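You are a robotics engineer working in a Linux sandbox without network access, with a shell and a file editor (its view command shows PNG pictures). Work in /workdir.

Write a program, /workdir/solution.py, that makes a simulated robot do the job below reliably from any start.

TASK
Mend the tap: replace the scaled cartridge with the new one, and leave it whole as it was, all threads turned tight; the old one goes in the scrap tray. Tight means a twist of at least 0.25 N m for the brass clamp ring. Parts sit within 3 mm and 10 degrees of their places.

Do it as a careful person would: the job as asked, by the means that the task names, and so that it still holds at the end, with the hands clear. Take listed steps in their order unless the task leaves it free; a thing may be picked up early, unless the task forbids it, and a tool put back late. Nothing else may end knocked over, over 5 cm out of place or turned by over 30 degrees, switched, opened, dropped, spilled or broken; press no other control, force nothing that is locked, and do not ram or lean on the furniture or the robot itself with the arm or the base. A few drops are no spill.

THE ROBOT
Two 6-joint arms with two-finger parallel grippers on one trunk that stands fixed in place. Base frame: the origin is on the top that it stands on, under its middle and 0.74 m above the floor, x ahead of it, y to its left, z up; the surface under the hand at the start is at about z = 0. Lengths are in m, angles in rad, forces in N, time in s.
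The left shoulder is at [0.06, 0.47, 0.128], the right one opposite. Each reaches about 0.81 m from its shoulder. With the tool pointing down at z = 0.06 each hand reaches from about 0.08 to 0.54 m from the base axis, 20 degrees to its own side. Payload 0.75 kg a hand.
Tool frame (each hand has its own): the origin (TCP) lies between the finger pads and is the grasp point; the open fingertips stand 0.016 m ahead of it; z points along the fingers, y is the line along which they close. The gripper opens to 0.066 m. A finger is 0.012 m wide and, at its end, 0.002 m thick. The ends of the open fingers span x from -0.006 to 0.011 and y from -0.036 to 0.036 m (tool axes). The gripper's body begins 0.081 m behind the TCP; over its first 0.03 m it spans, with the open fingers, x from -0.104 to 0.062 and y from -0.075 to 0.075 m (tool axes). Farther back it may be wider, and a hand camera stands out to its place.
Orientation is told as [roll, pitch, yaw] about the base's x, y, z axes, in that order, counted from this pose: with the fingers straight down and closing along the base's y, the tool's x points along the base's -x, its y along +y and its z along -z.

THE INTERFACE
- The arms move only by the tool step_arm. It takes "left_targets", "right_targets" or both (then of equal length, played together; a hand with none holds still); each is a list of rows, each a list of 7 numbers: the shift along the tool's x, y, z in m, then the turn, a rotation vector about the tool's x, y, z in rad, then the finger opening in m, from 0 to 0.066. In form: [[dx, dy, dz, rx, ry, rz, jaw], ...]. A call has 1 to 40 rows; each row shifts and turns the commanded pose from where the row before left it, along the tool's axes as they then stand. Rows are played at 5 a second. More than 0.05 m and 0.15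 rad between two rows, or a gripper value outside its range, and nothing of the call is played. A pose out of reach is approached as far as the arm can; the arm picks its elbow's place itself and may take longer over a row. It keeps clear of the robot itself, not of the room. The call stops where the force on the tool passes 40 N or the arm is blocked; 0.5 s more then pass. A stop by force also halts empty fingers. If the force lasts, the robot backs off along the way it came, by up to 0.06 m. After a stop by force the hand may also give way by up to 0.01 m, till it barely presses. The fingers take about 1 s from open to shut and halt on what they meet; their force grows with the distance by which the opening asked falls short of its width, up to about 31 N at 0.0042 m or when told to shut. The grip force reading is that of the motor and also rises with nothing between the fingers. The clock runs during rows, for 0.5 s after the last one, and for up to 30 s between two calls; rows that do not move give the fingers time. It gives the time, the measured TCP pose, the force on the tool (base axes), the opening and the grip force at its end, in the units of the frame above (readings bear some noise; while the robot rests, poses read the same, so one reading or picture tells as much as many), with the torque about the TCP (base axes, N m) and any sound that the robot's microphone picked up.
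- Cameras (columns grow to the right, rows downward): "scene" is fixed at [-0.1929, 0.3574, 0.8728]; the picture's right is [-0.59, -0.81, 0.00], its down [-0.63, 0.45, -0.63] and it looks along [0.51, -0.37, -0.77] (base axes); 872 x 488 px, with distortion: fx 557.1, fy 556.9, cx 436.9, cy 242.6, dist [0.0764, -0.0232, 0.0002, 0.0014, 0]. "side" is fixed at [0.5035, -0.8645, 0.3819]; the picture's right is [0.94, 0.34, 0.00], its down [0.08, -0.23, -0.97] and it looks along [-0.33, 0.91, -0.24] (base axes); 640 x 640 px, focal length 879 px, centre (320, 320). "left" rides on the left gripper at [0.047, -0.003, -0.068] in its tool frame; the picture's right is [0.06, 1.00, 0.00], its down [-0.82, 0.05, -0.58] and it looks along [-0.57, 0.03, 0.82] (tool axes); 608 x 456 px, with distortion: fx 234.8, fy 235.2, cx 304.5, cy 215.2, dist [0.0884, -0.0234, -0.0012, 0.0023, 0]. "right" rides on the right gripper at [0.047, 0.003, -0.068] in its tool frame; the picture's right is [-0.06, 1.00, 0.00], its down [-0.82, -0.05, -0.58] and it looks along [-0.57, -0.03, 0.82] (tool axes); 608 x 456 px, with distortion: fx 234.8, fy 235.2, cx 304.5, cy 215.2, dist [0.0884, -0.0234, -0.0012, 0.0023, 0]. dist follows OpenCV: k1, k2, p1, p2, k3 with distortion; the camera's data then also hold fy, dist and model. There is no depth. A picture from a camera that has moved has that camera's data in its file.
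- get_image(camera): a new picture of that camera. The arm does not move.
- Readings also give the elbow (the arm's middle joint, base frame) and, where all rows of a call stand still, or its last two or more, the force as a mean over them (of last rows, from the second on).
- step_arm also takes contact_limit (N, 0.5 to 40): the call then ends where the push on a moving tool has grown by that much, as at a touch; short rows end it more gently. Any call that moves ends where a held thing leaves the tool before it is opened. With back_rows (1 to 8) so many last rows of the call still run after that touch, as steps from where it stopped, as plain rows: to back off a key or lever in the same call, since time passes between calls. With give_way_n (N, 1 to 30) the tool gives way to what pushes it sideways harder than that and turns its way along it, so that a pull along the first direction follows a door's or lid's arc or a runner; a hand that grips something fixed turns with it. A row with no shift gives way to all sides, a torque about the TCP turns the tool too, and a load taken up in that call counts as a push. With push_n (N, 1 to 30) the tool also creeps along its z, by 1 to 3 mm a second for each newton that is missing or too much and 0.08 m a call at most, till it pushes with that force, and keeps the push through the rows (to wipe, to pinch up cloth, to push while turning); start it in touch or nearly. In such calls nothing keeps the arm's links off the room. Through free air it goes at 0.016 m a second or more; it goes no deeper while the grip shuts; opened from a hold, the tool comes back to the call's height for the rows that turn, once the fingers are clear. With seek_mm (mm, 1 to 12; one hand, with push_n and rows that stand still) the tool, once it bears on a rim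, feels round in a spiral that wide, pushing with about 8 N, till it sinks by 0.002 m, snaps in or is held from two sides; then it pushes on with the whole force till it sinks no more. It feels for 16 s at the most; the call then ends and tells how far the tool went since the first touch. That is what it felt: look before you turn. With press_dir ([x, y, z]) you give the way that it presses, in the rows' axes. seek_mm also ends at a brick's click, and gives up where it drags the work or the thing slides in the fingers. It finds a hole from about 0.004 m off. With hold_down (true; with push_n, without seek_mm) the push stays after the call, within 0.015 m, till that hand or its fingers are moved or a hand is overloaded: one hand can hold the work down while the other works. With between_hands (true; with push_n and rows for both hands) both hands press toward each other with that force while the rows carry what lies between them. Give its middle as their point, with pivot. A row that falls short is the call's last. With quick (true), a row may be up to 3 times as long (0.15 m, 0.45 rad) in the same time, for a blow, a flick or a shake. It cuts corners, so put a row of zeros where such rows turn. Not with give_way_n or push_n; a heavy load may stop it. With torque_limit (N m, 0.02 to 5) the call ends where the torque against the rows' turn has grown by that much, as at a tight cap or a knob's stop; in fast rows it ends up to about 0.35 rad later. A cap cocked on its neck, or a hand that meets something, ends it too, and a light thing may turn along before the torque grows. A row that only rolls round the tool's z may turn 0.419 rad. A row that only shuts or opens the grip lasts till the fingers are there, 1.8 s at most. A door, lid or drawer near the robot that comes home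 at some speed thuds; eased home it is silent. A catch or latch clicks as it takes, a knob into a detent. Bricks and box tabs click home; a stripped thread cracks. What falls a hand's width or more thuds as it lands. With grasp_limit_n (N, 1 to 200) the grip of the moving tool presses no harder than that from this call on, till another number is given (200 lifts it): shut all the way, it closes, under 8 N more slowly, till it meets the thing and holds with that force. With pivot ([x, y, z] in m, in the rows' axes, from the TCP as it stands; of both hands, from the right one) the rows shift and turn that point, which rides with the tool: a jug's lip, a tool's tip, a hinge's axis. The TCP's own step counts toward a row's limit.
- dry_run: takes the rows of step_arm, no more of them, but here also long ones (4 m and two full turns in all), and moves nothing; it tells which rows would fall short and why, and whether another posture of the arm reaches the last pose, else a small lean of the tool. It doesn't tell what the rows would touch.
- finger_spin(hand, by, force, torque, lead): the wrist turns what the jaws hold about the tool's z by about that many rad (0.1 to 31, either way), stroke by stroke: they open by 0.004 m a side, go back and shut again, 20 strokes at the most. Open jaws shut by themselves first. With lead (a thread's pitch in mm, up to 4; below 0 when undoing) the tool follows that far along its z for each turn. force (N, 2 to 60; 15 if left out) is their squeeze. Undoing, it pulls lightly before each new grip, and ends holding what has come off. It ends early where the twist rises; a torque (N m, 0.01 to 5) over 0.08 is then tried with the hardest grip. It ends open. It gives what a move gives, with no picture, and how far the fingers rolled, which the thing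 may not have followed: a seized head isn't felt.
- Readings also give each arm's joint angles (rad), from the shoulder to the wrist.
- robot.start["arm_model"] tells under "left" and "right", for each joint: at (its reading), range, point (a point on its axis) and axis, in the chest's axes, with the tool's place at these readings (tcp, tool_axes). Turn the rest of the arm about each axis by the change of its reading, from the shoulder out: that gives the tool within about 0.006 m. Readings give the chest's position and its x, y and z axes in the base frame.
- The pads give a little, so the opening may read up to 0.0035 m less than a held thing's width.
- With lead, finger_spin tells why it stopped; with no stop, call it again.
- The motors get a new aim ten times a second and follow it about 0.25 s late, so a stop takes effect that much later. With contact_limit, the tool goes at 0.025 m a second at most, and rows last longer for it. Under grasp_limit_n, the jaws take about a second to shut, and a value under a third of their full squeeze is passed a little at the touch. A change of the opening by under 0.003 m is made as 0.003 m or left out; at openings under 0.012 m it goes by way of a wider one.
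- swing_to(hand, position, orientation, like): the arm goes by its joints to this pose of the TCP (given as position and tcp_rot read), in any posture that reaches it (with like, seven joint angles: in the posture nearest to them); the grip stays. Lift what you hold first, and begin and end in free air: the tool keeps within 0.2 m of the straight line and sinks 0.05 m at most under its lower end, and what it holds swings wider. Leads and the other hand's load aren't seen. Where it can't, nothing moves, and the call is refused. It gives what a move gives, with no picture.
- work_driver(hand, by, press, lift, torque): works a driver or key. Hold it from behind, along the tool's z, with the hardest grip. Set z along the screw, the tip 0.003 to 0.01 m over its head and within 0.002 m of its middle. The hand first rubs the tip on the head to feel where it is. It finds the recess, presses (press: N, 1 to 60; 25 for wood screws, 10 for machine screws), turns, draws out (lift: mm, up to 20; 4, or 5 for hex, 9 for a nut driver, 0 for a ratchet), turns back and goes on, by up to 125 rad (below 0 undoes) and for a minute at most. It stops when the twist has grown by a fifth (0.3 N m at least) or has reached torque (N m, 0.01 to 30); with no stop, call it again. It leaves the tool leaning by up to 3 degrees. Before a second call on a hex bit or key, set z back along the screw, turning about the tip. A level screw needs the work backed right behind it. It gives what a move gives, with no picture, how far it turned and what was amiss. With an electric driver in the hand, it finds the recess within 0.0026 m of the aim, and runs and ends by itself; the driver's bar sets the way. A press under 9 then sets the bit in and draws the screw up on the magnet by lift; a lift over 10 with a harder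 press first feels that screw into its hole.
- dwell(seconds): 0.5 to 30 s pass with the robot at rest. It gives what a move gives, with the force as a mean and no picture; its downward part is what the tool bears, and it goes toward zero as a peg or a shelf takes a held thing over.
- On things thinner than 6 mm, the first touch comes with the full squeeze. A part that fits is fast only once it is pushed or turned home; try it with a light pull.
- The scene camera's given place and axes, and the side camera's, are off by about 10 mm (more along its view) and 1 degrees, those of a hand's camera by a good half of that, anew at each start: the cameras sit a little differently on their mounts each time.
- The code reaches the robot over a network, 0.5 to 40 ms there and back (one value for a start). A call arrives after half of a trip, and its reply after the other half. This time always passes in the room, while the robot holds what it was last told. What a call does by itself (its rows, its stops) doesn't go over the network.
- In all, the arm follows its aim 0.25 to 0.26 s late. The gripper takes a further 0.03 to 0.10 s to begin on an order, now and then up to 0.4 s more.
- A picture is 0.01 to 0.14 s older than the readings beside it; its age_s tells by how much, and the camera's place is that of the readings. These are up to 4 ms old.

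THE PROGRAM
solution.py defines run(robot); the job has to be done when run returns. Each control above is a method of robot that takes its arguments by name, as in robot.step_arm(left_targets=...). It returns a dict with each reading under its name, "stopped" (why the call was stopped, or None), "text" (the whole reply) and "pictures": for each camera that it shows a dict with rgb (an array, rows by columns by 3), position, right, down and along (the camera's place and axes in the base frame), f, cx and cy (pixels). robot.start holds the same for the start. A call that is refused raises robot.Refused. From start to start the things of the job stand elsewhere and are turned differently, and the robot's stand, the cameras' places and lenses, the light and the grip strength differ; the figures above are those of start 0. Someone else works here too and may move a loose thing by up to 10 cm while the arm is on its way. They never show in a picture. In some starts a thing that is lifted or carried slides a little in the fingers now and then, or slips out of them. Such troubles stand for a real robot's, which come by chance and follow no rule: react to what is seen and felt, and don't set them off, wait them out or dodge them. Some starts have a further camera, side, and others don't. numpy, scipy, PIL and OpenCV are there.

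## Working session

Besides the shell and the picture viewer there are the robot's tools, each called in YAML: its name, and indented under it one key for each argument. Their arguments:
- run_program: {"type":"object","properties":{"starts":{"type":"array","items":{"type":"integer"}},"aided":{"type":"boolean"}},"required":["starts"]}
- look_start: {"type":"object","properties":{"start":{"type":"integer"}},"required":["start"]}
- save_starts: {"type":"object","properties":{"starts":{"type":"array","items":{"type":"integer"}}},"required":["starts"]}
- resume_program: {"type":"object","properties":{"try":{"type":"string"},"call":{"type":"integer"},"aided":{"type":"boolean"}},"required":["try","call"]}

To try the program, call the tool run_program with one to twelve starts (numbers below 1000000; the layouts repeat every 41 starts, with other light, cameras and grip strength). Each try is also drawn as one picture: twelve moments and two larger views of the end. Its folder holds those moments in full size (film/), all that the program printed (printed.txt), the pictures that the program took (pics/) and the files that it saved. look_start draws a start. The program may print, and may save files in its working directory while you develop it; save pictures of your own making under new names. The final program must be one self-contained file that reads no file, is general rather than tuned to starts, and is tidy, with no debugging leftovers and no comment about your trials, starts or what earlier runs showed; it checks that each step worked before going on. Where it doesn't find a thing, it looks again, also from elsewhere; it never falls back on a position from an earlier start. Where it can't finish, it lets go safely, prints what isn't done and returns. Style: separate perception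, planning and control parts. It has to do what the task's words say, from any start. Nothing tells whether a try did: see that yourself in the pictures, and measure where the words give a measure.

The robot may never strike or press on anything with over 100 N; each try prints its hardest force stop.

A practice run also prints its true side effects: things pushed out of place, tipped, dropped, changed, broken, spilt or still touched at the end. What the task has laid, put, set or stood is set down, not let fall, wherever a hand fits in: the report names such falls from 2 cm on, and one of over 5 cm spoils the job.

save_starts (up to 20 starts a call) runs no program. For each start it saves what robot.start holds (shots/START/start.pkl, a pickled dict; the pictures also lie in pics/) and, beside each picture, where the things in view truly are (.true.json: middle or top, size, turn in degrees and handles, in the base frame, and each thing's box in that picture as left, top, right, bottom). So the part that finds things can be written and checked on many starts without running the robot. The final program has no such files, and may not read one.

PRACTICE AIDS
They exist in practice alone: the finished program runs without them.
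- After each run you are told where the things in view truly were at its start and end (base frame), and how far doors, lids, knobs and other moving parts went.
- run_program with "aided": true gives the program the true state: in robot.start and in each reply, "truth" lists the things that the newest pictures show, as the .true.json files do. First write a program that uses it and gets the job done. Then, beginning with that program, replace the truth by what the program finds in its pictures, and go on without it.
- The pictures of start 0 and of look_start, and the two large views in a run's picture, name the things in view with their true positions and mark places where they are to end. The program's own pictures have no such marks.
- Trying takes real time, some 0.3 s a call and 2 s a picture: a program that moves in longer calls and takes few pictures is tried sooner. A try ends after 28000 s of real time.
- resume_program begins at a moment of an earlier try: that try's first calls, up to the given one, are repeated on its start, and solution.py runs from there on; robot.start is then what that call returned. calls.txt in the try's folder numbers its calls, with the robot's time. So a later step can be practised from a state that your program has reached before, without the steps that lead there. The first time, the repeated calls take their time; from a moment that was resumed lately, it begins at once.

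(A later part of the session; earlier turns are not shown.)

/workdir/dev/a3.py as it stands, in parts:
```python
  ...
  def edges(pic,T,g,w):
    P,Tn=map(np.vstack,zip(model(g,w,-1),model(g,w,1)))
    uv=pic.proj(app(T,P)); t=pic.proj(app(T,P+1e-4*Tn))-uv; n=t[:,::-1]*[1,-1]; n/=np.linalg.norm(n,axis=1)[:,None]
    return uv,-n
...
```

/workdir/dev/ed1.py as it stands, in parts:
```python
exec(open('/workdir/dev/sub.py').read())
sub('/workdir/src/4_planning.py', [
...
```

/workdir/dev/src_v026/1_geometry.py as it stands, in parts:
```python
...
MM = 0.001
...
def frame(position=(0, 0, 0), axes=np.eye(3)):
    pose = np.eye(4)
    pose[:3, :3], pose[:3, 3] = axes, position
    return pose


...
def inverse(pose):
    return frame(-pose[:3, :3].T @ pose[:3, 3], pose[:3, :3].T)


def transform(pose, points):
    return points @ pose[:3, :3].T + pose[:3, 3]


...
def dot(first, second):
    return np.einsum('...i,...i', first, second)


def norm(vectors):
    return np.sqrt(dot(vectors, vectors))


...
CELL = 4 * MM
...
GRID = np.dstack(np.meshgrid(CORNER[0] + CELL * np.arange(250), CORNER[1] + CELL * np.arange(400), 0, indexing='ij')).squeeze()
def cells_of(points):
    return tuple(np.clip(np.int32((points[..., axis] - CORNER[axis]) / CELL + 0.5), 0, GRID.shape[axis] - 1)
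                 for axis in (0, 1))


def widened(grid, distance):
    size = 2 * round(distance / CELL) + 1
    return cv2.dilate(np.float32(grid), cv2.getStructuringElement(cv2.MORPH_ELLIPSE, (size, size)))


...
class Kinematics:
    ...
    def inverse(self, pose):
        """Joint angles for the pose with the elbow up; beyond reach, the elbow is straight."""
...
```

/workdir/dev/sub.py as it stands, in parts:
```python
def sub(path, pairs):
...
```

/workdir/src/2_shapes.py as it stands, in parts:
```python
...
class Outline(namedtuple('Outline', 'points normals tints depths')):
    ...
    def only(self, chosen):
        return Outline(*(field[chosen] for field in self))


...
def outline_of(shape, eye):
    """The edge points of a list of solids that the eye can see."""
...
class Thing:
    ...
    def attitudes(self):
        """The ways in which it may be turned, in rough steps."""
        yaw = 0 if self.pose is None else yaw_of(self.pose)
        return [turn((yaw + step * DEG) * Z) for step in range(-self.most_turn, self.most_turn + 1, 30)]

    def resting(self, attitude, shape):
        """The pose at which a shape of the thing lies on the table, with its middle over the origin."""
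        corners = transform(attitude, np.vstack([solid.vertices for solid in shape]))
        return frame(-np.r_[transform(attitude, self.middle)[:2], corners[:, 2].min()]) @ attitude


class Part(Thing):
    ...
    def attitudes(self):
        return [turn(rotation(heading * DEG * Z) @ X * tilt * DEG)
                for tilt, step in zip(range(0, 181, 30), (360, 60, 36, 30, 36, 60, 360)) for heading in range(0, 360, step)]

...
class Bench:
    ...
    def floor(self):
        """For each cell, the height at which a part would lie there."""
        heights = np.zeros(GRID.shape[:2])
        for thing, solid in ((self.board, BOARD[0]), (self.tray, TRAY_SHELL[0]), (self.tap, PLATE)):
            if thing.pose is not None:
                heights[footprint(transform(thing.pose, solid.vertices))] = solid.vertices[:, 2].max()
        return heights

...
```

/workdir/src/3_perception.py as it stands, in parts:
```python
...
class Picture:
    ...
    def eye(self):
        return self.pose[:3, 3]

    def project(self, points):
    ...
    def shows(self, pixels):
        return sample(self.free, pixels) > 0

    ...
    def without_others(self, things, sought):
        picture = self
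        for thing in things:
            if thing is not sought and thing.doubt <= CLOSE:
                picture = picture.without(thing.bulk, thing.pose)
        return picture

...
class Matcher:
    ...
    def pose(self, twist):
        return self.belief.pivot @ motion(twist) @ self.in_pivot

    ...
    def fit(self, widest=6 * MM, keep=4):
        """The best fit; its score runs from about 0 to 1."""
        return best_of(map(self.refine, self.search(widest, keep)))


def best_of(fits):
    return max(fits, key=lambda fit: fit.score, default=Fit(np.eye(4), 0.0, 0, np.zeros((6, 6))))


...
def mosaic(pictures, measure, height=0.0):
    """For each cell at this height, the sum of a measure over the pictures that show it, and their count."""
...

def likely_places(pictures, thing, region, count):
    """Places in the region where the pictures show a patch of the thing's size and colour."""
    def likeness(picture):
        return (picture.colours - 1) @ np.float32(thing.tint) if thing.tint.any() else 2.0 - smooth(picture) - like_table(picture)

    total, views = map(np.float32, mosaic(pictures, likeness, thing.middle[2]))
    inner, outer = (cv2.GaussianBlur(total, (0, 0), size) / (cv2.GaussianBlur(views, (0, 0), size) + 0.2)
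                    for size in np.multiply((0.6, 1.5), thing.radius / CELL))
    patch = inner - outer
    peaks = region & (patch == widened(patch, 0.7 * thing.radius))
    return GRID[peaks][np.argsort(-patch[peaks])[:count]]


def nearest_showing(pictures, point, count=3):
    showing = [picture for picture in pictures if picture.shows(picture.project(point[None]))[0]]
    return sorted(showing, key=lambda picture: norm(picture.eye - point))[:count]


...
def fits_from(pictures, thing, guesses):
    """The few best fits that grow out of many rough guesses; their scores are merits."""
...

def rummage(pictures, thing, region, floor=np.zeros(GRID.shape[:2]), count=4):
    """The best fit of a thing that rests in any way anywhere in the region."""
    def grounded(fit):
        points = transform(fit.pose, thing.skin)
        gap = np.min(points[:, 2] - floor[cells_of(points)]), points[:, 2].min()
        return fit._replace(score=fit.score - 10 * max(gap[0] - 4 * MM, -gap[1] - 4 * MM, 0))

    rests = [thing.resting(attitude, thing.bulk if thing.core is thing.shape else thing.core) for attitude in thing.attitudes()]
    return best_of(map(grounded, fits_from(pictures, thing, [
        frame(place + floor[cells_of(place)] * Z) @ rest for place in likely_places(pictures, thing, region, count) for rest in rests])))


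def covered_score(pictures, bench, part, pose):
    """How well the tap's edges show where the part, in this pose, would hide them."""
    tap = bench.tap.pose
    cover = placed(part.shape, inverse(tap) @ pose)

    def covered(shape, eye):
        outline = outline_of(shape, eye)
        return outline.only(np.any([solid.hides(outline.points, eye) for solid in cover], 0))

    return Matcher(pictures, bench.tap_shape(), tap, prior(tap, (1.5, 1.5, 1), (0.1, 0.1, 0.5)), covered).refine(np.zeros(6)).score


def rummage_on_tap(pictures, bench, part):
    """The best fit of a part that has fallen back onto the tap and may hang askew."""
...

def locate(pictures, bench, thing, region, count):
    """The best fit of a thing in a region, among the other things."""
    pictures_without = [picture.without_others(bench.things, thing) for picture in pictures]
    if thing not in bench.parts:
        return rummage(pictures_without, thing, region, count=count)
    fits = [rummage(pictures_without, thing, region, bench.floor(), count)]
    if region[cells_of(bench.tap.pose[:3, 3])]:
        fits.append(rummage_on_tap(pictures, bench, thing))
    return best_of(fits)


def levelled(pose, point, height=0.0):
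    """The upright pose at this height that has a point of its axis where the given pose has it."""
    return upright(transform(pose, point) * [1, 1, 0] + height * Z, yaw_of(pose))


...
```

```bash
cd /workdir && sed -n 380,700p src/5*; cat src/6*
```

```text
class Porter:
    """Picks parts up, carries them and sets them down."""

    def __init__(self, scout):
        self.scout, self.team, self.bench = scout, scout.team, scout.bench

    def fetch(self, part, grips, goals, most_lean=60 * DEG):
        """Takes the part in a grip that suits a goal, standing it up first if need be. Gives the arm."""
        for _ in range(3):
            arm = self._take(part, grips, lambda arm, relief: self._delivering(arm, relief, goals(), most_lean))
            if arm:
                return arm
            self.park(part)
        raise Trouble(f'no grip on the {part.name} suits its goal')

    def park(self, part):
        """Stands the part on the table, by way of the other hand if it has to be turned over."""
        def standing_up(arm, relief):
            return self._delivering(arm, relief, self._parking(arm, relief, part, part.rests[:1]), 50 * DEG)

        def handing_over(arm, _):
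            giver, taker = arm.kinematics, self.team.other(arm).kinematics
            return lambda grip, _: 0 if plan_handover(giver, taker, part, grip).grip else np.inf

        arm = self._take(part, all_grips(part), standing_up)
        if not arm:
            giver = self._take(part, all_grips(part), handing_over)
            if not giver:
                part.doubt = NEARBY
                raise Trouble(f'the {part.name} cannot be gripped where it is')
            arm = self._hand_over(giver)
        self.put_aside(arm)

    @staticmethod
    def _delivering(arm, relief, goals, most_lean):
        return lambda grip, bound: plan_delivery(arm.kinematics, relief, grip, goals, most_lean, bound).cost

    def _parking(self, arm, relief, part, rests):
        tap = self.bench.tap.pose[:3, 3]
        user = self.team.nearest(self.bench.tray.centre if part is self.bench.old and not self.bench.tray.doubt else tap)
        return parking_goals(arm.kinematics, relief, part, rests, tap - 0.18 * outward(user.kinematics, tap))

    def _take(self, part, grips, sequel):
        """Grips the part by the cheaper of the arms' plans and pulls it off the tap. Gives the arm, if any."""
        self.scout.find(self.bench.tap)
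        self.scout.find(part)
        relief = Relief(self.bench, part)
        plans = {arm: plan_pick(arm.kinematics, relief, part, grips, sequel(arm, relief)) for arm in self.team.arms}
        arm = min(plans, key=lambda arm: plans[arm].cost)
        grip = plans[arm].grip
        if grip is None:
            return None
        arm.open_for(grip)
        self.bench.snags.append(part.pose @ grip.pose)
        self.team.go(arm, backed_off(arm.kinematics, part.pose @ grip.pose))
        for _ in range(2):
            self.scout.check(arm, part)
            arm.settle(part.pose @ grip.pose)
        arm.hold(part)
        self.bench.snags.pop()
        if part in self.bench.riders:
            self.pull_off(arm)
        return arm

    def pull_off(self, arm):
        """Pulls the load clear of the tap. If it sticks, it is left as it was."""
        part, tool, pose = arm.load, arm.pose, arm.load.pose
        self.bench.riders.remove(part)
        if not arm.drive(raised(tool, max(part.entry - self.bench.height_of(part), 0) + 5 * MM), part.pull):
            arm.press(tool)
            arm.withdraw()
            part.pose = pose
            self.bench.riders.append(part)
            raise Trouble(f'the {part.name} does not come off')

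    def _hand_over(self, giver):
        """Passes the load to the other hand in mid-air. Gives that arm."""
        part, taker = giver.load, self.team.other(giver)
        _, grip, pose = plan_handover(giver.kinematics, taker.kinematics, part, giver.grip)
        if grip is None:
            raise Trouble(f'the {part.name} cannot be turned over')
        self.team.go(giver, pose @ giver.grip.pose)
        self.scout.look_past_load(giver)
        taker.open_for(grip)
        self.team.travel(taker, part.pose @ grip.pose @ frame(-0.1 * Z))
        for back in (45 * MM, 0, 0):
            fit = refit_offered([taker.look()], part)
            if fit.score < self.scout.FOUND:
                raise Trouble(f'the {taker.side} camera does not make out the {part.name}')
            part.pose = fit.pose
            taker.settle(part.pose @ grip.pose @ frame(-back * Z), 1.2 * MM)
        taker.hold(part)
        giver.withdraw(0.1)
        return taker

    def deliver(self, arm, goals):
        """Carries the load to where the camera sees the cheapest goal, and gives that goal's pose."""
        relief = Relief(self.bench, arm.load)
        goal = plan_delivery(arm.kinematics, relief, arm.grip, goals).pose
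        if goal is None:
            raise Trouble(f'there is no place to put the {arm.load.name}')
        self.team.go(arm, peeking(arm.kinematics, relief, goal @ arm.grip.pose, LOW_TRAVEL + 5 * MM))
        return goal

    def put_aside(self, arm):
        part = arm.load
        goal = self.deliver(arm, self._parking(arm, Relief(self.bench, part), part, part.rests))
        self.scout.look_past_load(arm)
        self.set_down(arm, goal)

    def set_down(self, arm, goal):
        part, tool = arm.load, goal @ arm.grip.pose
        self.team.hover(arm, tool, 50 * MM)
        arm.settle(raised(tool, 8 * MM), 1.5 * MM)
        arm.press(raised(tool, -2 * MM))
        arm.let_go()
        part.pose = frame((part.pose - goal)[:3, 3] * [1, 1, 0]) @ goal
        arm.withdraw()
        self.scout.check(arm, part)


class Fitter:
    """The work on the tap. Each public method can be begun again after trouble."""
    HARDEST = 32                                  # N, for pushing a part home
    SWEEP = 162 * DEG                             # the wrist's roll to either side in a stroke
    RISE = 1.5 * MM * SWEEP / np.pi               # of the clamp ring in a stroke
    THREAD = 5 * MM                               # its rise till it is free

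    def __init__(self, porter):
        self.porter, self.scout, self.team, self.bench = porter, porter.scout, porter.team, porter.bench

    def take_off(self, part):
        self.scout.find(part)
        if part is self.bench.ring and part in self.bench.riders:
            self.porter.put_aside(self._unscrew())
        elif part.centre[2] > LOW_TRAVEL:
            self.porter.park(part)

    def scrap(self, part):
        """Sets the part down in the tray."""
        tray = self.bench.tray

        def goals():
            return [Goal(3 * rank, pose) for rank, rest in enumerate(part.rests)
                    for pose in spun_round(tray.pose[:3, 3] * [1, 1, 0] + TRAY_FLOOR * Z, rest)]

        self.scout.find(tray)
        arm = self.porter.fetch(part, all_grips(part), goals)
        goal, planned = self.porter.deliver(arm, goals()), tray.centre
        self.scout.check(arm, tray)
        self.porter.set_down(arm, frame((tray.centre - planned) * [1, 1, 0]) @ goal)

    def fit(self, part):
        """Slides the part onto the tap and presses it home; all but the cartridge snap in."""
        (arm, aim), snaps = self._slide_on(part), part is not self.bench.new
        for twist in np.array([0, 4, -4, 8, -8, 12, -12]) * DEG:
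            arm.drive(raised(turn(twist * Z, part.centre) @ aim, -3 * MM), self.HARDEST if snaps else part.drag)
            if 'snap' in arm.heard:
                break
            arm.relax()
            if not snaps and self.bench.height_of(part) < 2 * MM:
                break
        else:
            raise Trouble(f'the {part.name} does not go home')
        self._leave_on_tap(arm)

    def fit_ring(self):
        ring = self.bench.ring
        self.scout.find(ring)
        if ring not in self.bench.riders or self.bench.height_of(ring) > ring.well_on:
            arm, aim = self._slide_on(ring)
            arm.drive(aim, 0)
            self._leave_on_tap(arm)
        self._tighten(self._screw_down())

    def clear_hands(self):
        """Leaves the hands empty and clear, without letting anything fall."""
        for arm in sorted(self.team.arms, key=lambda arm: arm.load is not None):
            if arm.load and self.bench.is_on_tap(arm.load):
                self._leave_on_tap(arm)
            elif arm.load:
                self.porter.put_aside(arm)
            elif arm.grip:
                arm.withdraw()

    def _slide_on(self, part):
        """Brings the part well onto the tap. Gives the arm and the tool's pose with the part home."""
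        bench = self.bench
        arm = self.porter.fetch(part, body_grips(part, part.tap_hold), lambda: [Goal(0, bench.seat(part))], 22 * DEG)
        top = max(solid.vertices[:, 2].max() for solid in bench.tap_shape()) - part.seat[2, 3]
        self.team.go(arm, peeking(arm.kinematics, Relief(bench, part), bench.seat(part) @ arm.grip.pose, top + 25 * MM))
        self.scout.check(arm, bench.tap)
        home = bench.seat(part) @ arm.grip.pose
        self.team.hover(arm, home, top + 10 * MM)
        for hop in hops():
            aim = frame(hop) @ home
            arm.settle(raised(aim, part.entry + 4 * MM))
            if arm.drive(raised(aim, part.well_on), part.drag):
                return arm, aim
        arm.move(raised(home, part.entry + 4 * MM), 0.05)
        raise Trouble(f'the {part.name} does not go on')

    def _leave_on_tap(self, arm):
        part = arm.load
        arm.relax()
        arm.let_go()
        self.bench.put_on_tap(part)
        arm.withdraw()
        self.scout.check(arm, part)

    def _ring_pose(self, arm, roll):
        ring = self.bench.ring
        return hand_pose(arm.kinematics, transform(ring.pose, ring.tap_hold * Z), roll=roll, in_tool=PINCH[2] * Z)

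    def _reach_ring(self, roll):
        ring, tap = self.bench.ring, self.bench.tap
        self.scout.find(tap)
        arm = self.team.nearest(tap.centre)
        arm.open_for(Grip(0, inverse(ring.pose) @ self._ring_pose(arm, roll), 2 * ring.radius))
        self.team.go(arm, backed_off(arm.kinematics, self._ring_pose(arm, roll)))
        for _ in range(2):
            self.scout.check(arm, tap)
            arm.settle(self._ring_pose(arm, roll))
        return arm

    def _regrip_ring(self, arm, roll):
        """Opens the fingers, rolls the wrist back and pinches the ring again."""
        if arm.jaw == 0:
            arm.let_go()
            arm.roll(roll - arm.rolled)
            arm.settle(self._ring_pose(arm, roll), 1.2 * MM)
        arm.pinch(self.bench.ring)

    def _unscrew(self):
        """Undoes the clamp ring and lifts it off. Gives the arm."""
        bench, ring = self.bench, self.bench.ring
        arm = self._reach_ring(-self.SWEEP)
        for _ in range(max(2, int((self.THREAD - bench.height_of(ring)) / self.RISE) + 1)):
            self._regrip_ring(arm, -self.SWEEP)
            arm.roll(2 * self.SWEEP, self.RISE)
            ring.pose = raised(ring.pose, min(self.RISE, self.THREAD - bench.height_of(ring)))
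        arm.hold(ring)
        self.porter.pull_off(arm)
        return arm

    def _screw_down(self):
        """Turns the clamp ring till it is snug. Gives the arm."""
        bench, ring = self.bench, self.bench.ring
        arm = self._reach_ring(self.SWEEP)
        for _ in range(8):
            self._regrip_ring(arm, self.SWEEP)
            arm.press(raised(arm.pose, -MM), -3 * Z)
            snug = not arm.roll(-2 * self.SWEEP, -self.RISE, step=0.1, torque_limit=0.25)
            share = (self.SWEEP - arm.rolled) / (2 * self.SWEEP)
            ring.pose = raised(ring.pose, -min(share * self.RISE, bench.height_of(ring)))
            if snug and bench.height_of(ring) > self.THREAD / 2:
                arm.withdraw()
                self.porter.put_aside(self._unscrew())
                raise Trouble('the clamp ring binds in the thread')
            if snug:
                ring.pose = raised(ring.pose, -bench.height_of(ring))
                return arm
        raise Trouble('the clamp ring does not take the thread')

    def _tighten(self, arm):
        """Turns on till the twist is well above what is asked for, friction in the wrist included."""
        self._regrip_ring(arm, 0)
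        peak = 0
        for _ in range(30):
            arm.roll(-1.5 * DEG)
            peak = max(peak, arm.twist)
            if peak > 0.55:
                break
        arm.withdraw()
        if peak < 0.42:
            raise Trouble('the clamp ring does not get tight')


# ---------------------------------------------------------------------------------------------
# The job
# ---------------------------------------------------------------------------------------------

ATTEMPTS = 7


def persist(step, fitter, refusal):
    """Carries out a step, beginning it again after trouble. Tells whether it came off."""
    for _ in range(ATTEMPTS):
        try:
            fitter.clear_hands()
            step()
            return True
        except (Trouble, refusal) as trouble:
            print(f'Trouble: {trouble}.')
    return False


def run(robot):
    bench = Bench()
    team = Team(robot, bench)
    scout = Scout(team)
    fitter = Fitter(Porter(scout))
    steps = [('survey the table', scout.survey),
             ('take off the lever', lambda: fitter.take_off(bench.lever)),
             ('take off the dome', lambda: fitter.take_off(bench.dome)),
             ('take off the clamp ring', lambda: fitter.take_off(bench.ring)),
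             ('put the scaled cartridge in the scrap tray', lambda: fitter.scrap(bench.old)),
             ('fit the new cartridge', lambda: fitter.fit(bench.new)),
             ('screw the clamp ring tight', fitter.fit_ring),
             ('fit the dome', lambda: fitter.fit(bench.dome)),
             ('fit the lever', lambda: fitter.fit(bench.lever))]
    while steps and persist(steps[0][1], fitter, robot.Refused):
        del steps[0]
    persist(lambda: [team.rest(arm) for arm in team.arms], fitter, robot.Refused)
    print('Not done: ' + '; '.join(name for name, _ in steps) + '.' if steps else 'The tap is mended.')
```

```bash
cd /workdir && cat dev/k8.py; echo ------; cat dev/k4.py; echo ------; cat dev/k3.py; echo -----; cat dev/trace.py; echo -----; cat dev/inj.py; cat dev/b.sh; ls bench
```

```text
"""prototype: dense oriented-edge scan"""
import os; os.environ['OMP_NUM_THREADS']=os.environ['OPENBLAS_NUM_THREADS']='1'
exec(open('/workdir/dev/off.py').read()); exec(open('/workdir/dev/cases.py').read()); cv2.setNumThreads(1)
from multiprocessing import Pool
PAR=dict(mag=0.035,sub=0.6,tol=2.2*MM,step=20,neutral=0.12)
for a in sys.argv[1:]:
    if '=' in a: PAR[a.split('=')[0]]=float(a.split('=')[1])
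def edge_maps(picture, reach):
    dx,dy=(cv2.Sobel(picture.colours,-1,*o,scale=1/8) for o in ((1,0),(0,1)))
    tensor=dot(dx,dx)-dot(dy,dy)+2j*dot(dx,dy)
    strength=np.tanh(np.sqrt(np.abs(tensor))/PAR['mag'])*picture.free
    k=cv2.getStructuringElement(cv2.MORPH_ELLIPSE,(2*reach+1,)*2)
    maps=np.array([cv2.dilate(np.float32(strength*np.cos(np.angle(tensor)/2-a)**12),k) for a in np.arange(12)*np.pi/12])
    maps=maps-PAR['sub']*maps.mean(0)
    return np.where(picture.free,maps,np.float32(PAR['neutral']))
def sphere(step,top=180):
    return [turn(rotation(h*Z)@X*t*DEG) for t in np.arange(0,top+1,step) for h in np.linspace(0,2*np.pi,max(1,round(360/step*np.sin(t*DEG))),endpoint=False)]
def scan(P,part,region,floor):
    rests=[part.resting(a,part.core) for a in sphere(22.5 if PAR['step']>20 else 18,90 if part.handle else 180)]
    cells=GRID[region]+floor[region][:,None]*Z
    tiles=np.unique(np.round(cells[:,:2]/0.06),axis=0,return_inverse=True)[1].ravel(); out=[]; cache={}
    for t in range(tiles.max()+1):
        places=cells[tiles==t]; mid=places.mean(0)
        show=sorted(P,key=lambda p:(-np.mean(p.shows(p.project(places+0.015*Z)))+norm(p.eye-mid)))[:4]
        if sum(np.mean(p.shows(p.project(places+0.015*Z))) for p in show)<0.5: continue
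        sc=np.zeros((len(rests),len(places)),np.float32)
        for p in show:
            reach=int(np.clip(round(PAR['tol']*p.focal[0]/norm(p.eye-mid)),1,5))
            if (id(p),reach) not in cache: cache[id(p),reach]=edge_maps(p,reach)
            maps=cache[id(p),reach]
            for i,r in enumerate(rests):
                pose=frame(mid)@r; o=outline_of(part.core,transform(inverse(pose),p.eye)); pts=transform(pose,o.points); 
                every=slice(None,None,max(1,len(pts)//32)); pts=pts[every]; nr=o.normals[every]@pose[:3,:3].T
                u=p.project(pts); n=p.project(pts+1e-4*nr)-u; k=np.int32(np.round(np.arctan2(n[:,1],n[:,0])*12/np.pi))%12
                J=np.stack([(p.project(pts+1e-4*ax)-u)/1e-4 for ax in np.eye(3)],-1)
                c0=transform(pose,part.middle); 
                cu=p.project(c0+places-mid); Jc=np.stack([(p.project(c0+1e-4*ax)-p.project(c0))/1e-4 for ax in np.eye(3)],-1)
                px=u+((places-mid)@(J-Jc).reshape(-1,3).T).reshape(len(places),-1,2)+(cu-p.project(c0))[:,None]
                px=np.int32(px+0.5); sc[i]+=maps[k,px[...,1].clip(0,455),px[...,0].clip(0,607)].mean(1)/len(show)
        out+=[(sc[:,j].max(),frame(places[j])@rests[sc[:,j].argmax()]) for j in range(len(places))]
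    out.sort(key=lambda x:-x[0]); keep=[]
    for s,g in out:
        if all(norm((g-h)[:3]@np.r_[part.middle,1])>9*MM for _,h in keep): keep.append((s,g))
        if len(keep)==30: break
    return keep
def one(f):
    c=pickle.load(open(f,'rb')); B=bench_of(c); P=pictures_of(c,c['data']); part=B.by[c['thing']]; part.doubt=NEARBY
    if "026_start5" in f: B.new.doubt=NEARBY
    P=[p.without_others(B.things,part) for p in P]
    T=Fit(*c['fit_true']).pose if 'fit_true' in c else c['pose']; hub=transform(T,part.middle)
    region=(widened(B.clear,0.025)>0)&(norm((GRID-hub)[...,:2])<0.25)
    votes,count=mosaic(P,like_table,0.01); region&=(count>0)&(depth_in(votes<0.6*count)>0)|(widened((count>0)&(votes<0.6*count),0.012)>0)&region
    t0=time.process_time(); keep=scan(P,part,region,B.floor()); dt=time.process_time()-t0
    d=[norm(transform(g,part.middle)-hub)*1000 for _,g in keep]; k=next((i for i,x in enumerate(d) if x<9),None)
    return '%s %-9s cells %5d top %.2f %.2f %.2f | '%(f[-19:-4],part.name[-9:],region.sum(),*[s for s,_ in keep[:3]])+('miss' if k is None else 'rank %d %.2f err %.0f/%.0f'%(k,keep[k][0],d[k],np.degrees(np.arccos(abs(keep[k][1][:3,2]@T[:3,2])))))+' %.0fs'%dt
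fs=[f for p in sys.argv[1:] for f in sorted(glob.glob('/workdir/bench/'+p+'*.pkl'))]
with Pool(2) as pool:
    for s in pool.imap(one,fs): print(s,flush=True)
------
"""benchmark of locate: k4.py glob..."""
import os; os.environ['OMP_NUM_THREADS']=os.environ['OPENBLAS_NUM_THREADS']='1'
exec(open('/workdir/dev/off.py').read()); exec(open('/workdir/dev/cases.py').read())
cv2.setNumThreads(1)
from multiprocessing import Pool
def err(part,pose,t):
    c=transform(pose,(part.skin.min(0)+part.skin.max(0))/2)
    return norm(c-t['centre'])*1000, np.degrees(lean_of(pose))-t['tilt']
def one(f):
    c=pickle.load(open(f,'rb')); B=bench_of(c); P=pictures_of(c,c['data']); part=B.by[c['thing']]
    B.riders=[r for r in B.riders if r is not part]
    region=unpack(c['args'][0],GRID.shape[:2])>0; count=c['args'][1]; close=region.sum()<400
    if close: region=norm((GRID-part.centre)[...,:2])<0.03+(0.1 if part.handle else 0); count=3 if part.handle else 1
    else: region=widened(B.clear,0.025)>0; count=6
    part.doubt=NEARBY
    if "026_start5" in f: B.new.doubt=NEARBY
    t0=time.process_time(); fit=locate(P,B,part,region,count); dt=time.process_time()-t0
    t=c['true']; s='%-22s %-9s %s %2d old %.2f new %.2f'%(f.split('/')[-1][:-4],part.name[-9:],'close' if close else 'wide ',len(P),c['score'],fit.score)
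    if t: s+='  err old %3.0f %4.0f new %3.0f %4.0f'%(*err(part,c['pose'],t),*err(part,fit.pose,t))+' tilt %d'%t['tilt']+(' floor' if t['centre'][2]<-0.1 else '')
    else: s+='  moved %3.0f lean %.0f -> %.0f'%(1000*norm(transform(fit.pose,part.middle)-transform(c['pose'],part.middle)),np.degrees(lean_of(c['pose'])),np.degrees(lean_of(fit.pose)))
    ims=[overlay(p,[(part.shape,fit.pose,(0,0,255))],True,240) for p in (nearest_showing(P,transform(fit.pose,part.middle)) or P[:1])]
    os.makedirs('/workdir/bench/out',exist_ok=True); cv2.imwrite('/workdir/bench/out/'+f.split('/')[-1][:-4]+'.jpg',np.hstack(ims))
    return s+' %.0fs'%dt
fs=[f for p in sys.argv[1:] for f in sorted(glob.glob('/workdir/bench/'+p+'*.pkl'))]
with Pool(2) as pool:
    for s in pool.imap(one,fs): print(s,flush=True)
------
"""collects the locate cases into one compact benchmark file each"""
exec(open('/workdir/dev/off.py').read()); exec(open('/workdir/dev/cases.py').read())
import os
NAMES = {'tap': 'spare basin tap', 'scrap tray': 'scrap tray', 'board': 'cartridge board', 'lever': 'chrome lever', 'dome': 'chrome dome', 'clamp ring': 'brass clamp ring', 'scaled cartridge': 'scaled cartridge', 'new cartridge': 'new cartridge'}
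os.makedirs('/workdir/bench',exist_ok=True)
for run in sys.argv[1:]:
    L=pickle.load(open(f'/workdir/runs/{run}/log.pkl','rb')); seen={}
    for c in pickle.load(open(f'/workdir/runs/{run}/cases.pkl','rb')):
        if c['kind']!='locate' or len(c['pictures'])<2: continue
        t=c['truth'].get(NAMES[c['thing']]); fresh=t and c['call']-t['at']<12
        key=(c['thing'],tuple(np.round(t['centre'],2)) if fresh else c['call']//40); seen[key]=seen.get(key,0)+1
        if seen[key]>6: continue
        c['true']=t if fresh else None; c['run']=run
        c['data']={o['call']:(0,0,{'pictures':{o['side']:L[o['call']][2]['pictures'][o['side']]}}) for o in c['pictures']}
        del c['truth']
        pickle.dump(c,open(f'/workdir/bench/{run}_{c["call"]:04d}.pkl','wb'))
    print(run,len(seen),sum(min(v,6) for v in seen.values()))
-----


# ---- development tracing ----
import pickle, time, os, builtins
class Spy:
    def __init__(s, robot, replay=None, n=0):
        s.robot = robot; s.Refused = robot.Refused; s.log = []; s.truth = {}; s.replay = []; s.start = robot.start
        if replay:
            old = pickle.load(open(replay + '/log.pkl', 'rb')); s.start = old[0][2]; s.replay = old[1:n + 1]
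        s.last = {}; s.keep('start', {}, s.start)
    def keep(s, name, args, r):
        if isinstance(r, dict):
            if name == 'step_arm' or name == 'swing_to': r = {k: v for k, v in r.items() if k != 'pictures'}
            s.last.update(r)
            for t in r.get('truth') or []: s.truth[t['name']] = dict(t, at=len(s.log))
        s.log.append((name, args, r))
    def __getattr__(s, name):
        def call(**args):
            if s.replay:
                n, a, r = s.replay.pop(0); assert n == name, (n, name, len(s.log))
            else:
                try: r = getattr(s.robot, name)(**args)
                except s.Refused as e: r = str(e)
            s.keep(name, args, r)
            if isinstance(r, str): say('REFUSED', name, r); raise s.Refused(r)
            if r.get('stopped') or 'out of reach' in r.get('text', ''): say('STOP', name, (r.get('stopped') or '')[:90], [l[:150] for l in r['text'].split('\n') if 'reach' in l])
            if r.get('heard'): say('HEARD', r['heard'])
            return r
        return call
    def save(s): pickle.dump(s.log, open('log.pkl', 'wb')); pickle.dump(CASES, open('cases.pkl', 'wb'))
CASES = []; SPY = [None]; DEPTH = [0]; G = {}; RESUME = ()
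def say(*a):
    with open('dev.txt', 'a') as f: builtins.print('#%d' % (len(SPY[0].log) - 1), ' ' * DEPTH[0], *a, file=f)
def print(*a): builtins.print('#%d' % (len(SPY[0].log) - 1), *a); say('PRINT', *a)
NAMES = {'tap': 'spare basin tap', 'scrap tray': 'scrap tray', 'board': 'cartridge board', 'lever': 'chrome lever', 'dome': 'chrome dome', 'clamp ring': 'brass clamp ring', 'scaled cartridge': 'scaled cartridge', 'new cartridge': 'new cartridge'}
def tr(thing, pose=None):
    t = SPY[0].truth.get(NAMES[thing.name]); pose = thing.pose if pose is None else pose
    if not t or pose is None: return ''
    c = transform(pose, (thing.skin.min(0) + thing.skin.max(0)) / 2) if thing.name != 'tap' else transform(pose, np.array([0, -0.02, 0.055]))
    return '| true@%d %s d=%s yaw %s tilt %s' % (t['at'], t['centre'], ((c - t['centre']) * 1000).round().astype(int), t.get('yaw'), t.get('tilt'))
def show(a):
    return a.name if isinstance(a, Thing) else a.side if isinstance(a, Arm) else '%.4g' % a if isinstance(a, (int, float)) else '.'
def wrap(cls, name, after=None, enter=True):
    f = getattr(cls, name)
    def g(s, *a, **k):
        if enter: say(name, *map(show, a), 't=%d' % SPY[0].last['time'])
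        DEPTH[0] += 1
        try: r = f(s, *a, **k)
        finally: DEPTH[0] -= 1
        if after: after(s, r, *a, **k)
        return r
    setattr(cls, name, g)
for n in 'take_off scrap fit fit_ring _slide_on _leave_on_tap _unscrew _screw_down _tighten'.split(): wrap(Fitter, n)
for n in 'park put_aside set_down _hand_over'.split(): wrap(Porter, n)
for n in '_search _study'.split(): wrap(Scout, n)
_plan_pick = plan_pick
def plan_pick(k, relief, part, *a):
    t0 = time.process_time(); p = _plan_pick(k, relief, part, *a); L = lambda T: np.degrees(lean_of(T @ p.grip.pose @ HAND_DOWN))
    say(' plan', part.name, 'LR'[int(k.shoulder[1] < 0)], 'none' if p.grip is None else '%.2f w %.0f lean %d roll %d; standing lean %d' % (p.cost, p.grip.width * 1000, L(part.pose), np.degrees(k.inverse(part.pose @ p.grip.pose)[5]), L(np.eye(4))), '%.1fs' % (time.process_time() - t0))
    return p
def rel(a):
    b = G['bench']; return 'in tap ' + fmt(inverse(b.seat(a.load)) @ a.load.pose) if a.load else 'z %.1f' % (a.pose[2, 3] * 1000)
wrap(Arm, 'press', lambda a, r, pose, force=np.zeros(3), **k: say(' press F=%g' % force[2], rel(a), 'w', a.opening, 'Fz', SPY[0].last[a.side + '_ft_force'][2]), False)
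wrap(Arm, 'roll', lambda a, r, angle, *x, **k: say(' roll %.1f' % np.degrees(angle), 'at %.1f' % np.degrees(a.rolled), 'M', a.twist, rel(a), 'w', a.opening), False)
wrap(Arm, 'pinch', lambda a, r, part: say(' pinch', part.name, a.opening, 'force', SPY[0].last[a.side + '_finger_force']), False)
wrap(Scout, '_calibrate', lambda s, r, arm, *a: say('calibrated', arm.side, np.degrees(arm.offsets).round(1), len(a[1]) - 6, 'views', tr(s.bench.tap, r)), False)
_fall = Part.fall
def fall(s): say('FALL', s.name, 'from', s.centre.round(3), 'in tap', fmt(inverse(G['bench'].seat(s)) @ s.pose)); _fall(s)
Part.fall = fall
_shoot, _picture = Arm.shoot, Arm.picture
def shoot(s):
    shot = _shoot(s); shot.data['call'] = len(SPY[0].log) - 1
    return shot
def picture(s, shot):
    p = _picture(s, shot); p.origin = dict(call=shot.data['call'], side=s.side, pose=p.pose, colour=s.table_colour, tool=s.kinematics.forward(shot.reading + s.offsets), opening=shot.opening)
    return p
Arm.shoot, Arm.picture = shoot, picture
def record(name, P, thing, args, fit):
    b = G['bench']
    CASES.append(dict(kind=name, call=len(SPY[0].log) - 1, pictures=[dict(p.origin, free=np.packbits(p.free)) for p in P], thing=thing.name, args=[np.packbits(a) if isinstance(a, np.ndarray) and a.dtype == bool else a for a in args if not isinstance(a, (Thing, Bench))],
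        poses={t.name: t.pose for t in b.things}, riders=[t.name for t in b.riders], clear=np.packbits(b.clear), truth=dict(SPY[0].truth), pose=fit.pose, score=fit.score))
def snap(name, pictures, shape, pose):
    if SPY[0].replay: return
    ims = [overlay(p, [(shape, pose, (0, 0, 255))], True, 360) for p in pictures[:4]]
    if ims: cv2.imwrite('%03d_%s.jpg' % (len(SPY[0].log) - 1, name.replace(' ', '_')), np.hstack(ims))
def wrapf(name, thing_of):
    f = globals()[name]
    def g(pictures, *a, **k):
        thing = thing_of(*a); t0 = time.process_time(); fit = f(pictures, *a, **k)
        d = '' if thing.pose is None else 'moved %s yaw %.1f tilt %.1f' % (((transform(fit.pose, thing.middle) - thing.centre) * 1000).round(1), np.degrees(yaw_of(inverse(thing.pose) @ fit.pose)), np.degrees(lean_of(inverse(thing.pose) @ fit.pose)))
        say(' ' + name, thing.name, '%.2f' % fit.score, d, 'lean %.1f yaw %.1f' % (np.degrees(lean_of(fit.pose)), np.degrees(yaw_of(fit.pose))), tr(thing, fit.pose), '%.1fs' % (time.process_time() - t0))
        P = [pictures] if isinstance(pictures, Picture) else pictures
        record(name, P, thing, a, fit)
        if name != 'rummage' or thing.pose is None: snap(name + '_' + thing.name, nearest_showing(P, transform(fit.pose, thing.middle)) if len(P) > 3 else P, G['bench'].tap_shape() if name == 'refit_tap' else thing.shape, fit.pose)
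        return fit
    globals()[name] = g
wrapf('refit_tap', lambda b: b.tap)
for n in 'refit_thing refit_held refit_offered study rummage'.split(): wrapf(n, lambda thing, *a: thing)
for n in 'locate rummage_on_tap'.split(): wrapf(n, lambda b, thing, *a: thing)
wrap(Bench, '__init__', lambda b, r: G.update(bench=b), False)
wrap(Team, '__init__', lambda b, r, *a: G.update(team=b), False)
_run = run
def run(robot):
    spy = SPY[0] = Spy(robot, *RESUME)
    try: _run(spy)
    except Exception:
        import traceback; say(traceback.format_exc()); builtins.print(traceback.format_exc()[-600:])
    finally: spy.save()
-----

# ---- practice drops: open the fingers on the way ----
INJ = dict(at=None, gone=0, count={}, p=0.6, rng=None, most=2)
_hold, _play0 = Arm.hold, Arm._play
def hold(s, part):
    _hold(s, part)
    if INJ['rng'] is None: INJ['rng'] = np.random.default_rng(int(SPY[0].start['pictures']['left']['rgb'].astype(np.int64).sum()))
    r = INJ['rng']; key = (part.name, G.get('step'))
    INJ['gone'] = 0; INJ['at'] = 0.015 + 0.4 * r.random()**1.5 if r.random() < INJ['p'] and INJ['count'].get(key, 0) < INJ['most'] else None; INJ['key'] = key
def play(s, poses, **o):
    if s.load and INJ['at'] is not None and not o and not any(a.load for a in G['team'].arms if a is not s):
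        prev = s.command
        for k, p in enumerate(poses[:36]):
            INJ['gone'] += norm((p - prev)[:3, 3]); prev = p
            if INJ['gone'] > INJ['at'] and k + 2 < len(poses):
                INJ['at'] = None; INJ['count'][INJ['key']] = INJ['count'].get(INJ['key'], 0) + 1
                rows = s._rows(s.command, poses[:k + 3])[:40]
                for row in rows[-3:]: row[6] = min(0.066, s.opening + 0.008)
                say('PRACTICE DROP', s.load.name)
                s._read(s.robot.step_arm(**{s.side + '_targets': rows}))
                s._command_anew(); part, s.load = s.load, None; part.fall(); s.jaw = 0
                raise Trouble(f'the {part.name} slipped out of the fingers')
    return _play0(s, poses, **o)
Arm.hold, Arm._play = hold, play
_persist = persist
def persist(step, *a):
    G['step'] = G.get('step', 0) + 1
    return _persist(step, *a)
#!/bin/bash
# build the traced program; extra files are appended
cd /workdir && python dev/mk.py src/6_task.py dev/dbg.py dev/trace.py "$@"
024_start0_0102.pkl
024_start0_0114.pkl
024_start0_0121.pkl
024_start0_0132.pkl
024_start0_0281.pkl
024_start0_0536.pkl
024_start16_0265.pkl
024_start16_0327.pkl
024_start16_0334.pkl
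024_start16_0346.pkl
025_start0_0227.pkl
025_start0_0238.pkl
025_start0_0267.pkl
025_start12_0247.pkl
025_start16_0235.pkl
025_start16_0244.pkl
025_start16_0252.pkl
025_start16_0262.pkl
025_start16_0269.pkl
025_start16_0279.pkl
025_start16_0443.pkl
025_start26_0242.pkl
026_start1_0111.pkl
026_start1_0123.pkl
026_start1_0161.pkl
026_start1_0169.pkl
026_start1_0230.pkl
026_start1_0239.pkl
026_start1_0265.pkl
026_start1_0273.pkl
026_start1_0280.pkl
026_start1_0290.pkl
026_start1_0333.pkl
026_start1_0342.pkl
026_start1_0381.pkl
026_start1_0401.pkl
026_start1_0412.pkl
026_start1_0434.pkl
026_start1_0442.pkl
026_start1_0491.pkl
026_start1_0502.pkl
026_start1_0510.pkl
026_start1_0520.pkl
026_start1_0536.pkl
026_start1_0543.pkl
026_start1_0553.pkl
026_start1_0567.pkl
026_start1_0574.pkl
026_start1_0584.pkl
026_start1_0596.pkl
026_start1_0605.pkl
026_start1_0612.pkl
026_start1_0623.pkl
026_start1_0630.pkl
026_start1_0640.pkl
026_start1_0656.pkl
026_start2_0143.pkl
026_start2_0154.pkl
026_start2_0186.pkl
026_start2_0193.pkl
026_start2_0201.pkl
026_start2_0230.pkl
026_start2_0239.pkl
026_start2_0248.pkl
026_start4_0110.pkl
026_start4_0122.pkl
026_start4_0158.pkl
026_start4_0166.pkl
026_start4_0251.pkl
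026_start4_0259.pkl
026_start4_0297.pkl
026_start4_0307.pkl
026_start4_0315.pkl
026_start4_0328.pkl
026_start4_0334.pkl
026_start4_0341.pkl
026_start5_0104.pkl
026_start5_0116.pkl
026_start5_0124.pkl
026_start5_0135.pkl
026_start5_0144.pkl
026_start5_0153.pkl
026_start7_0202.pkl
026_start7_0211.pkl
026_start7_0250.pkl
026_start7_0256.pkl
026_start7_0265.pkl
026_start7_0273.pkl
026_start7_0305.pkl
026_start7_0316.pkl
026_start9_0107.pkl
026_start9_0119.pkl
026_start9_0128.pkl
026_start9_0139.pkl
026_start9_0147.pkl
out
```

```bash
cd /workdir && cat dev/sub.py; cat dev/off.py; cat dev/cases.py; cat dev/dbg.py; cat dev/rec.sh; cat dev/mk.py; nproc; df -h /workdir | tail -1
```

```text
def sub(path, pairs):
    s=open(path).read()
    for a,b in pairs:
        if isinstance(a,tuple):
            i=s.index(a[0]); j=s.index(a[1],i) if a[1] else len(s); s=s[:i]+b+s[j:]
        else:
            assert s.count(a)==1,(s.count(a),a); s=s.replace(a,b)
    open(path,'w').write(s)
"""offline helpers: exec after choosing nothing; gives the program's names plus shots_of(run)"""
import glob, pickle, sys, time
exec(''.join(open(f).read() for f in sorted(glob.glob('/workdir/src/[1-5]_*.py')) + ['/workdir/dev/dbg.py']))
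class Dummy:
    class Refused(Exception): pass
    def __init__(s, start): s.start = start
    def swing_to(s, **k): raise s.Refused()
def opened(run):
    L = pickle.load(open(f'/workdir/runs/{run}/log.pkl', 'rb')); robot = Dummy(L[0][2]); arms = {s: Arm(robot, s) for s in ('left', 'right')}; shots = {}
    last = L[0][2]
    for i, (n, a, r) in enumerate(L):
        if isinstance(r, str): continue
        if n == 'get_image':
            arm = arms[a['camera']]; arm._read(last); shots[i] = (arm, Shot(r['pictures'][arm.side], arm.reading, arm.opening), r.get('truth'))
        elif 'left_position' in r: last = r
    return L, arms, shots
def unpack(bits,shape): return np.unpackbits(bits)[:shape[0]*shape[1]].reshape(shape)
_B=[]
def bench_of(c):
    if not _B: _B.append(Bench())
    B=_B[0]; by={t.name:t for t in B.things}
    for n,p in c['poses'].items(): by[n].pose=p; by[n].doubt=0 if p is not None else ANYWHERE
    B.riders=[by[n] for n in c['riders']]; B.clear=unpack(c['clear'],GRID.shape[:2])>0; B.by=by
    return B
def pictures_of(c,L):
    out=[]
    for o in c['pictures']:
        p=Picture(L[o['call']][2]['pictures'][o['side']],o['pose'],o['colour']); p.free=unpack(o['free'],p.free.shape); out.append(p)
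    return out
np.set_printoptions(precision=4, suppress=True, linewidth=200)
def overlay(picture, items, zoom=None, size=480, tracer=None):
    """items: (shape, pose, colour); returns BGR image"""
    im = np.clip(picture.colours * 190, 0, 255).astype(np.uint8)[..., ::-1].copy()
    im[picture.free == 0] = im[picture.free == 0] * 0.8 + np.array([25, 0, 0])
    allp = []
    for shape, pose, col in items:
        tr = finger_outline if isinstance(shape, float) else outline_of
        o = tr(shape, transform(inverse(pose), picture.eye)); allp.append((picture.project(transform(pose, o.points)), col))
    x0 = y0 = 0; k = 1
    if zoom:
        P = allp[-1][0]; P = P[(P[:, 0] > 0) & (P[:, 0] < 608) & (P[:, 1] > 0) & (P[:, 1] < 456)] if zoom is True else np.array(zoom)
        if len(P) == 0: P = np.array([[0, 0], [607, 455]])
        c = (P.min(0) + P.max(0)) / 2; r = max(np.ptp(P, axis=0).max() / 2 + 14, 30); k = size / (2 * r); x0, y0 = c - r
        im = cv2.warpAffine(im, np.array([[k, 0, -k * x0], [0, k, -k * y0]]), (size, size), flags=cv2.INTER_CUBIC)
    for P, col in allp:
        for u in (P - [x0, y0]) * k:
            if np.abs(u).max() < 5000: cv2.circle(im, tuple(np.int32(np.round(u * 8))), 9, col, -1, cv2.LINE_AA, 3)
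    return im
def fmt(T):
    return '[%s mm, lean %s, yaw %.1f]' % ((T[:3, 3] * 1000).round(1), np.degrees(np.arcsin(T[:2, 2])).round(1), np.degrees(yaw_of(T)))
def tws(T):
    v = twist_of(T); return '%s mm %s deg' % ((v[:3] * 1000).round(1), np.degrees(v[3:]).round(2))
#!/bin/bash
# recovery-related lines of a run: rec.sh RUN [from] [to]
awk -v a=${2:-0} -v b=${3:-99999} '{n=substr($1,2)+0} n>=a && n<=b' /workdir/runs/$1/dev.txt | grep -v "press F\|roll \|rummage\|plan \|pinch\|refit_tap\|refit_thing\|refit_held\|HEARD\|put_aside\|set_down\|PRACTICE" | sed 's/  */ /g; s/ [0-9.]*s$//' | cut -c1-190
#!/usr/bin/env python
"""mk.py [extra files]: solution.py = src/1..5 + given files (default src/6_task.py)"""
import sys,glob
extra=sys.argv[1:] or ['/workdir/src/6_task.py']
s=''.join(open(f).read() for f in sorted(glob.glob('/workdir/src/[1-5]_*.py'))+extra)
compile(s,'solution.py','exec'); open('/workdir/solution.py','w').write(s); print(len(s.split('\n')),'lines')
2
/dev/vda        252G  7.6G   74G  10% /
```

```bash
cd /workdir && cp -r src dev/src_v026b && cat > /tmp/e.py <<'EOF'
exec(open('/workdir/dev/sub.py').read())
sub('/workdir/src/3_perception.py', [
(('def likely_places', 'def nearest_showing'), '''def places_by_colour(pictures, thing, region, count=4):
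    """Places in the region where the pictures show a patch of the thing's size and colour."""
    total, views = map(np.float32, mosaic(pictures, lambda picture: (picture.colours - 1) @ np.float32(thing.tint), thing.middle[2]))
    inner, outer = (cv2.GaussianBlur(total, (0, 0), size) / (cv2.GaussianBlur(views, (0, 0), size) + 0.2)
                    for size in np.multiply((0.6, 1.5), thing.radius / CELL))
    patch = inner - outer
    peaks = region & (patch == widened(patch, 0.7 * thing.radius))
    return GRID[peaks][np.argsort(-patch[peaks])[:count]]


def edge_maps(picture, reach):
    """For twelve directions, how clearly an edge that faces that way passes within reach of each pixel."""
    right, down = (cv2.Sobel(picture.colours, -1, *order, scale=1 / 8) for order in ((1, 0), (0, 1)))
    tensor = dot(right, right) - dot(down, down) + 2j * dot(right, down)
    strength, facing = np.tanh(np.sqrt(np.abs(tensor)) / 0.035) * picture.free, np.angle(tensor) / 2
    near = cv2.getStructuringElement(cv2.MORPH_ELLIPSE, (2 * reach + 1, 2 * reach + 1))
    maps = np.array([cv2.dilate(np.float32(strength * np.cos(facing - angle)**12), near)
                     for angle in np.arange(12) * np.pi / 12])
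    return (maps - 0.6 * maps.mean(0) - 0.12) * picture.free


def edge_scores(picture, maps, shape, pose, shifts):
    """How well the shape's outline meets edges, for each of some small shifts of its pose."""
    outline = outline_of(shape, transform(inverse(pose), picture.eye))
    outline = outline.only(slice(None, None, len(outline.points) // 40 + 1))
    points = transform(pose, outline.points)
    across = picture.project(transform(pose, outline.points + 0.1 * MM * outline.normals)) - picture.project(points)
    facing = np.int32(np.round(np.arctan2(across[:, 1], across[:, 0]) * 12 / np.pi)) % 12
    columns, rows = np.moveaxis(np.int32(picture.project(points + shifts[:, None]) + 0.5), -1, 0)
    return maps[facing, rows.clip(0, maps.shape[1] - 1), columns.clip(0, maps.shape[2] - 1)].mean(1)


def poses_by_edges(pictures, part, places, count=16):
    """Distinct poses, resting on one of these places, at which the part's core meets most edges."""
    rests = [part.resting(attitude, part.core) for attitude in part.attitudes()]
    tiles = np.unique(np.round(places[:, :2] / 0.08), axis=0, return_inverse=True)[1].ravel()
    total, views = np.zeros((len(rests), len(places))), np.zeros(len(places))
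    for picture in pictures:
        maps = edge_maps(picture, max(1, round(2.2 * MM * picture.focal[0] / picture.eye[2])))
        shown = picture.shows(picture.project(places + part.radius * Z))[:, 0]
        views += shown
        for tile in np.unique(tiles[shown]):
            chosen = np.flatnonzero(shown & (tiles == tile))
            middle = places[chosen].mean(0)
            total[:, chosen] += [edge_scores(picture, maps, part.core, frame(middle) @ rest, places[chosen] - middle)
                                 for rest in rests]
    scores, axes, poses = total / (views + 1.5), np.array(rests)[:, :3, 2], []
    while len(poses) < count and scores.max(initial=0) > 0:
        rest, place = np.unravel_index(np.argmax(scores), scores.shape)
        poses.append(frame(places[place]) @ rests[rest])
        near = norm(places - places[place]) < 10 * MM
        scores[:, near] *= 0.85 * (axes @ axes[rest] < 0.75)[:, None]
    return poses


'''),
(('def rummage(', 'def covered_score'), '''def rummage(pictures, thing, region):
    """The best fit of a coloured thing anywhere in the region."""
    rests = [thing.resting(attitude, thing.bulk) for attitude in thing.attitudes()]
    return best_of(fits_from(pictures, thing, [frame(place) @ rest for rest in rests
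                                               for place in places_by_colour(pictures, thing, region)]))


def rummage_on_table(pictures, part, region, floor):
    """The best fit of a part that has come to rest in any way anywhere in the region."""
    def grounded(fit):
        points = transform(fit.pose, part.skin)
        gap = np.min(points[:, 2] - floor[cells_of(points)]), points[:, 2].min()
        return fit._replace(score=fit.score - 10 * max(gap[0] - 4 * MM, -gap[1] - 4 * MM, 0))

    votes, count = mosaic(pictures, like_table, 10 * MM)
    cells = region & (widened(votes < 0.6 * count, 12 * MM) > 0)
    return best_of(map(grounded, fits_from(pictures, part, poses_by_edges(pictures, part, GRID[cells] + np.outer(floor[cells], Z)))))


'''),
(('def locate(', 'def levelled'), '''def locate(pictures, bench, thing, region):
    """The best fit of a thing in a region, among the other things."""
    pictures_without = [picture.without_others(bench.things, thing) for picture in pictures]
    if thing not in bench.parts:
        return rummage(pictures_without, thing, region)
    fits = [rummage_on_table(pictures_without, thing, region, bench.floor())]
    if region[cells_of(bench.tap.pose[:3, 3])]:
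        fits.append(rummage_on_tap(pictures, bench, thing))
    return best_of(fits)


'''),
("shown = picture.shows(picture.project(places + part.radius * Z))[:, 0]", "shown = picture.shows(picture.project(places + part.radius * Z))"),
])
sub('/workdir/dev/k4.py', [("fit=locate(P,B,part,region,count)","fit=locate(P,B,part,region)"),
("else: region=widened(B.clear,0.025)>0; count=6","else: region=(widened(B.clear,0.025)>0)&(norm((GRID-part.centre)[...,:2])<0.3)")])
EOF
python /tmp/e.py && time python dev/k4.py 024 025 2>&1 | cut -c1-150
```

```text
024_start0_0102        lever     wide   3 old 0.28 new 0.29  err old  10  -62 new 277 -105 tilt 157 17s
024_start0_0114        lever     close  3 old 0.23 new 0.59  err old   9  -65 new   3    1 tilt 157 11s
024_start0_0121        lever     wide   3 old 0.27 new 0.24  err old  45  -71 new 305  -27 tilt 157 16s
024_start0_0132        lever     close  3 old 0.28 new 0.51  err old   8   17 new   4   -1 tilt 157 14s
024_start0_0281        cartridge close  3 old 0.62 new 0.55  err old   4    0 new   3    0 tilt 0 9s
024_start0_0536        lamp ring wide   3 old 0.31 new 0.48  err old  94   94 new 106   66 tilt 0 6s
024_start16_0265       cartridge close  3 old 0.52 new 0.53  err old   2    0 new   5    0 tilt 0 9s
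multiprocessing.pool.RemoteTraceback: 
"""
Traceback (most recent call last):
  File "/workdir/dev/k4.py", line 17, in one
    t0=time.process_time(); fit=locate(P,B,part,region); dt=time.process_time()-t0
                                ~~~~~~^^^^^^^^^^^^^^^^^
  File "<string>", line 1002, in locate
  File "<string>", line 972, in rummage_on_table
  File "<string>", line 893, in poses_by_edges
  File "<string>", line 551, in shows
  File "<string>", line 507, in sample
ValueError: cannot reshape array of size 0 into shape (0,newaxis,2)
"""

The above exception was the direct cause of the following exception:

Traceback (most recent call last):
  File "/workdir/dev/k4.py", line 26, in <module>
    for s in pool.imap(one,fs): print(s,flush=True)
             ~~~~~~~~~^^^^^^^^
ValueError: cannot reshape array of size 0 into shape (0,newaxis,2)
real	0m46.993s
user	1m29.668s
sys	0m1.561s
```

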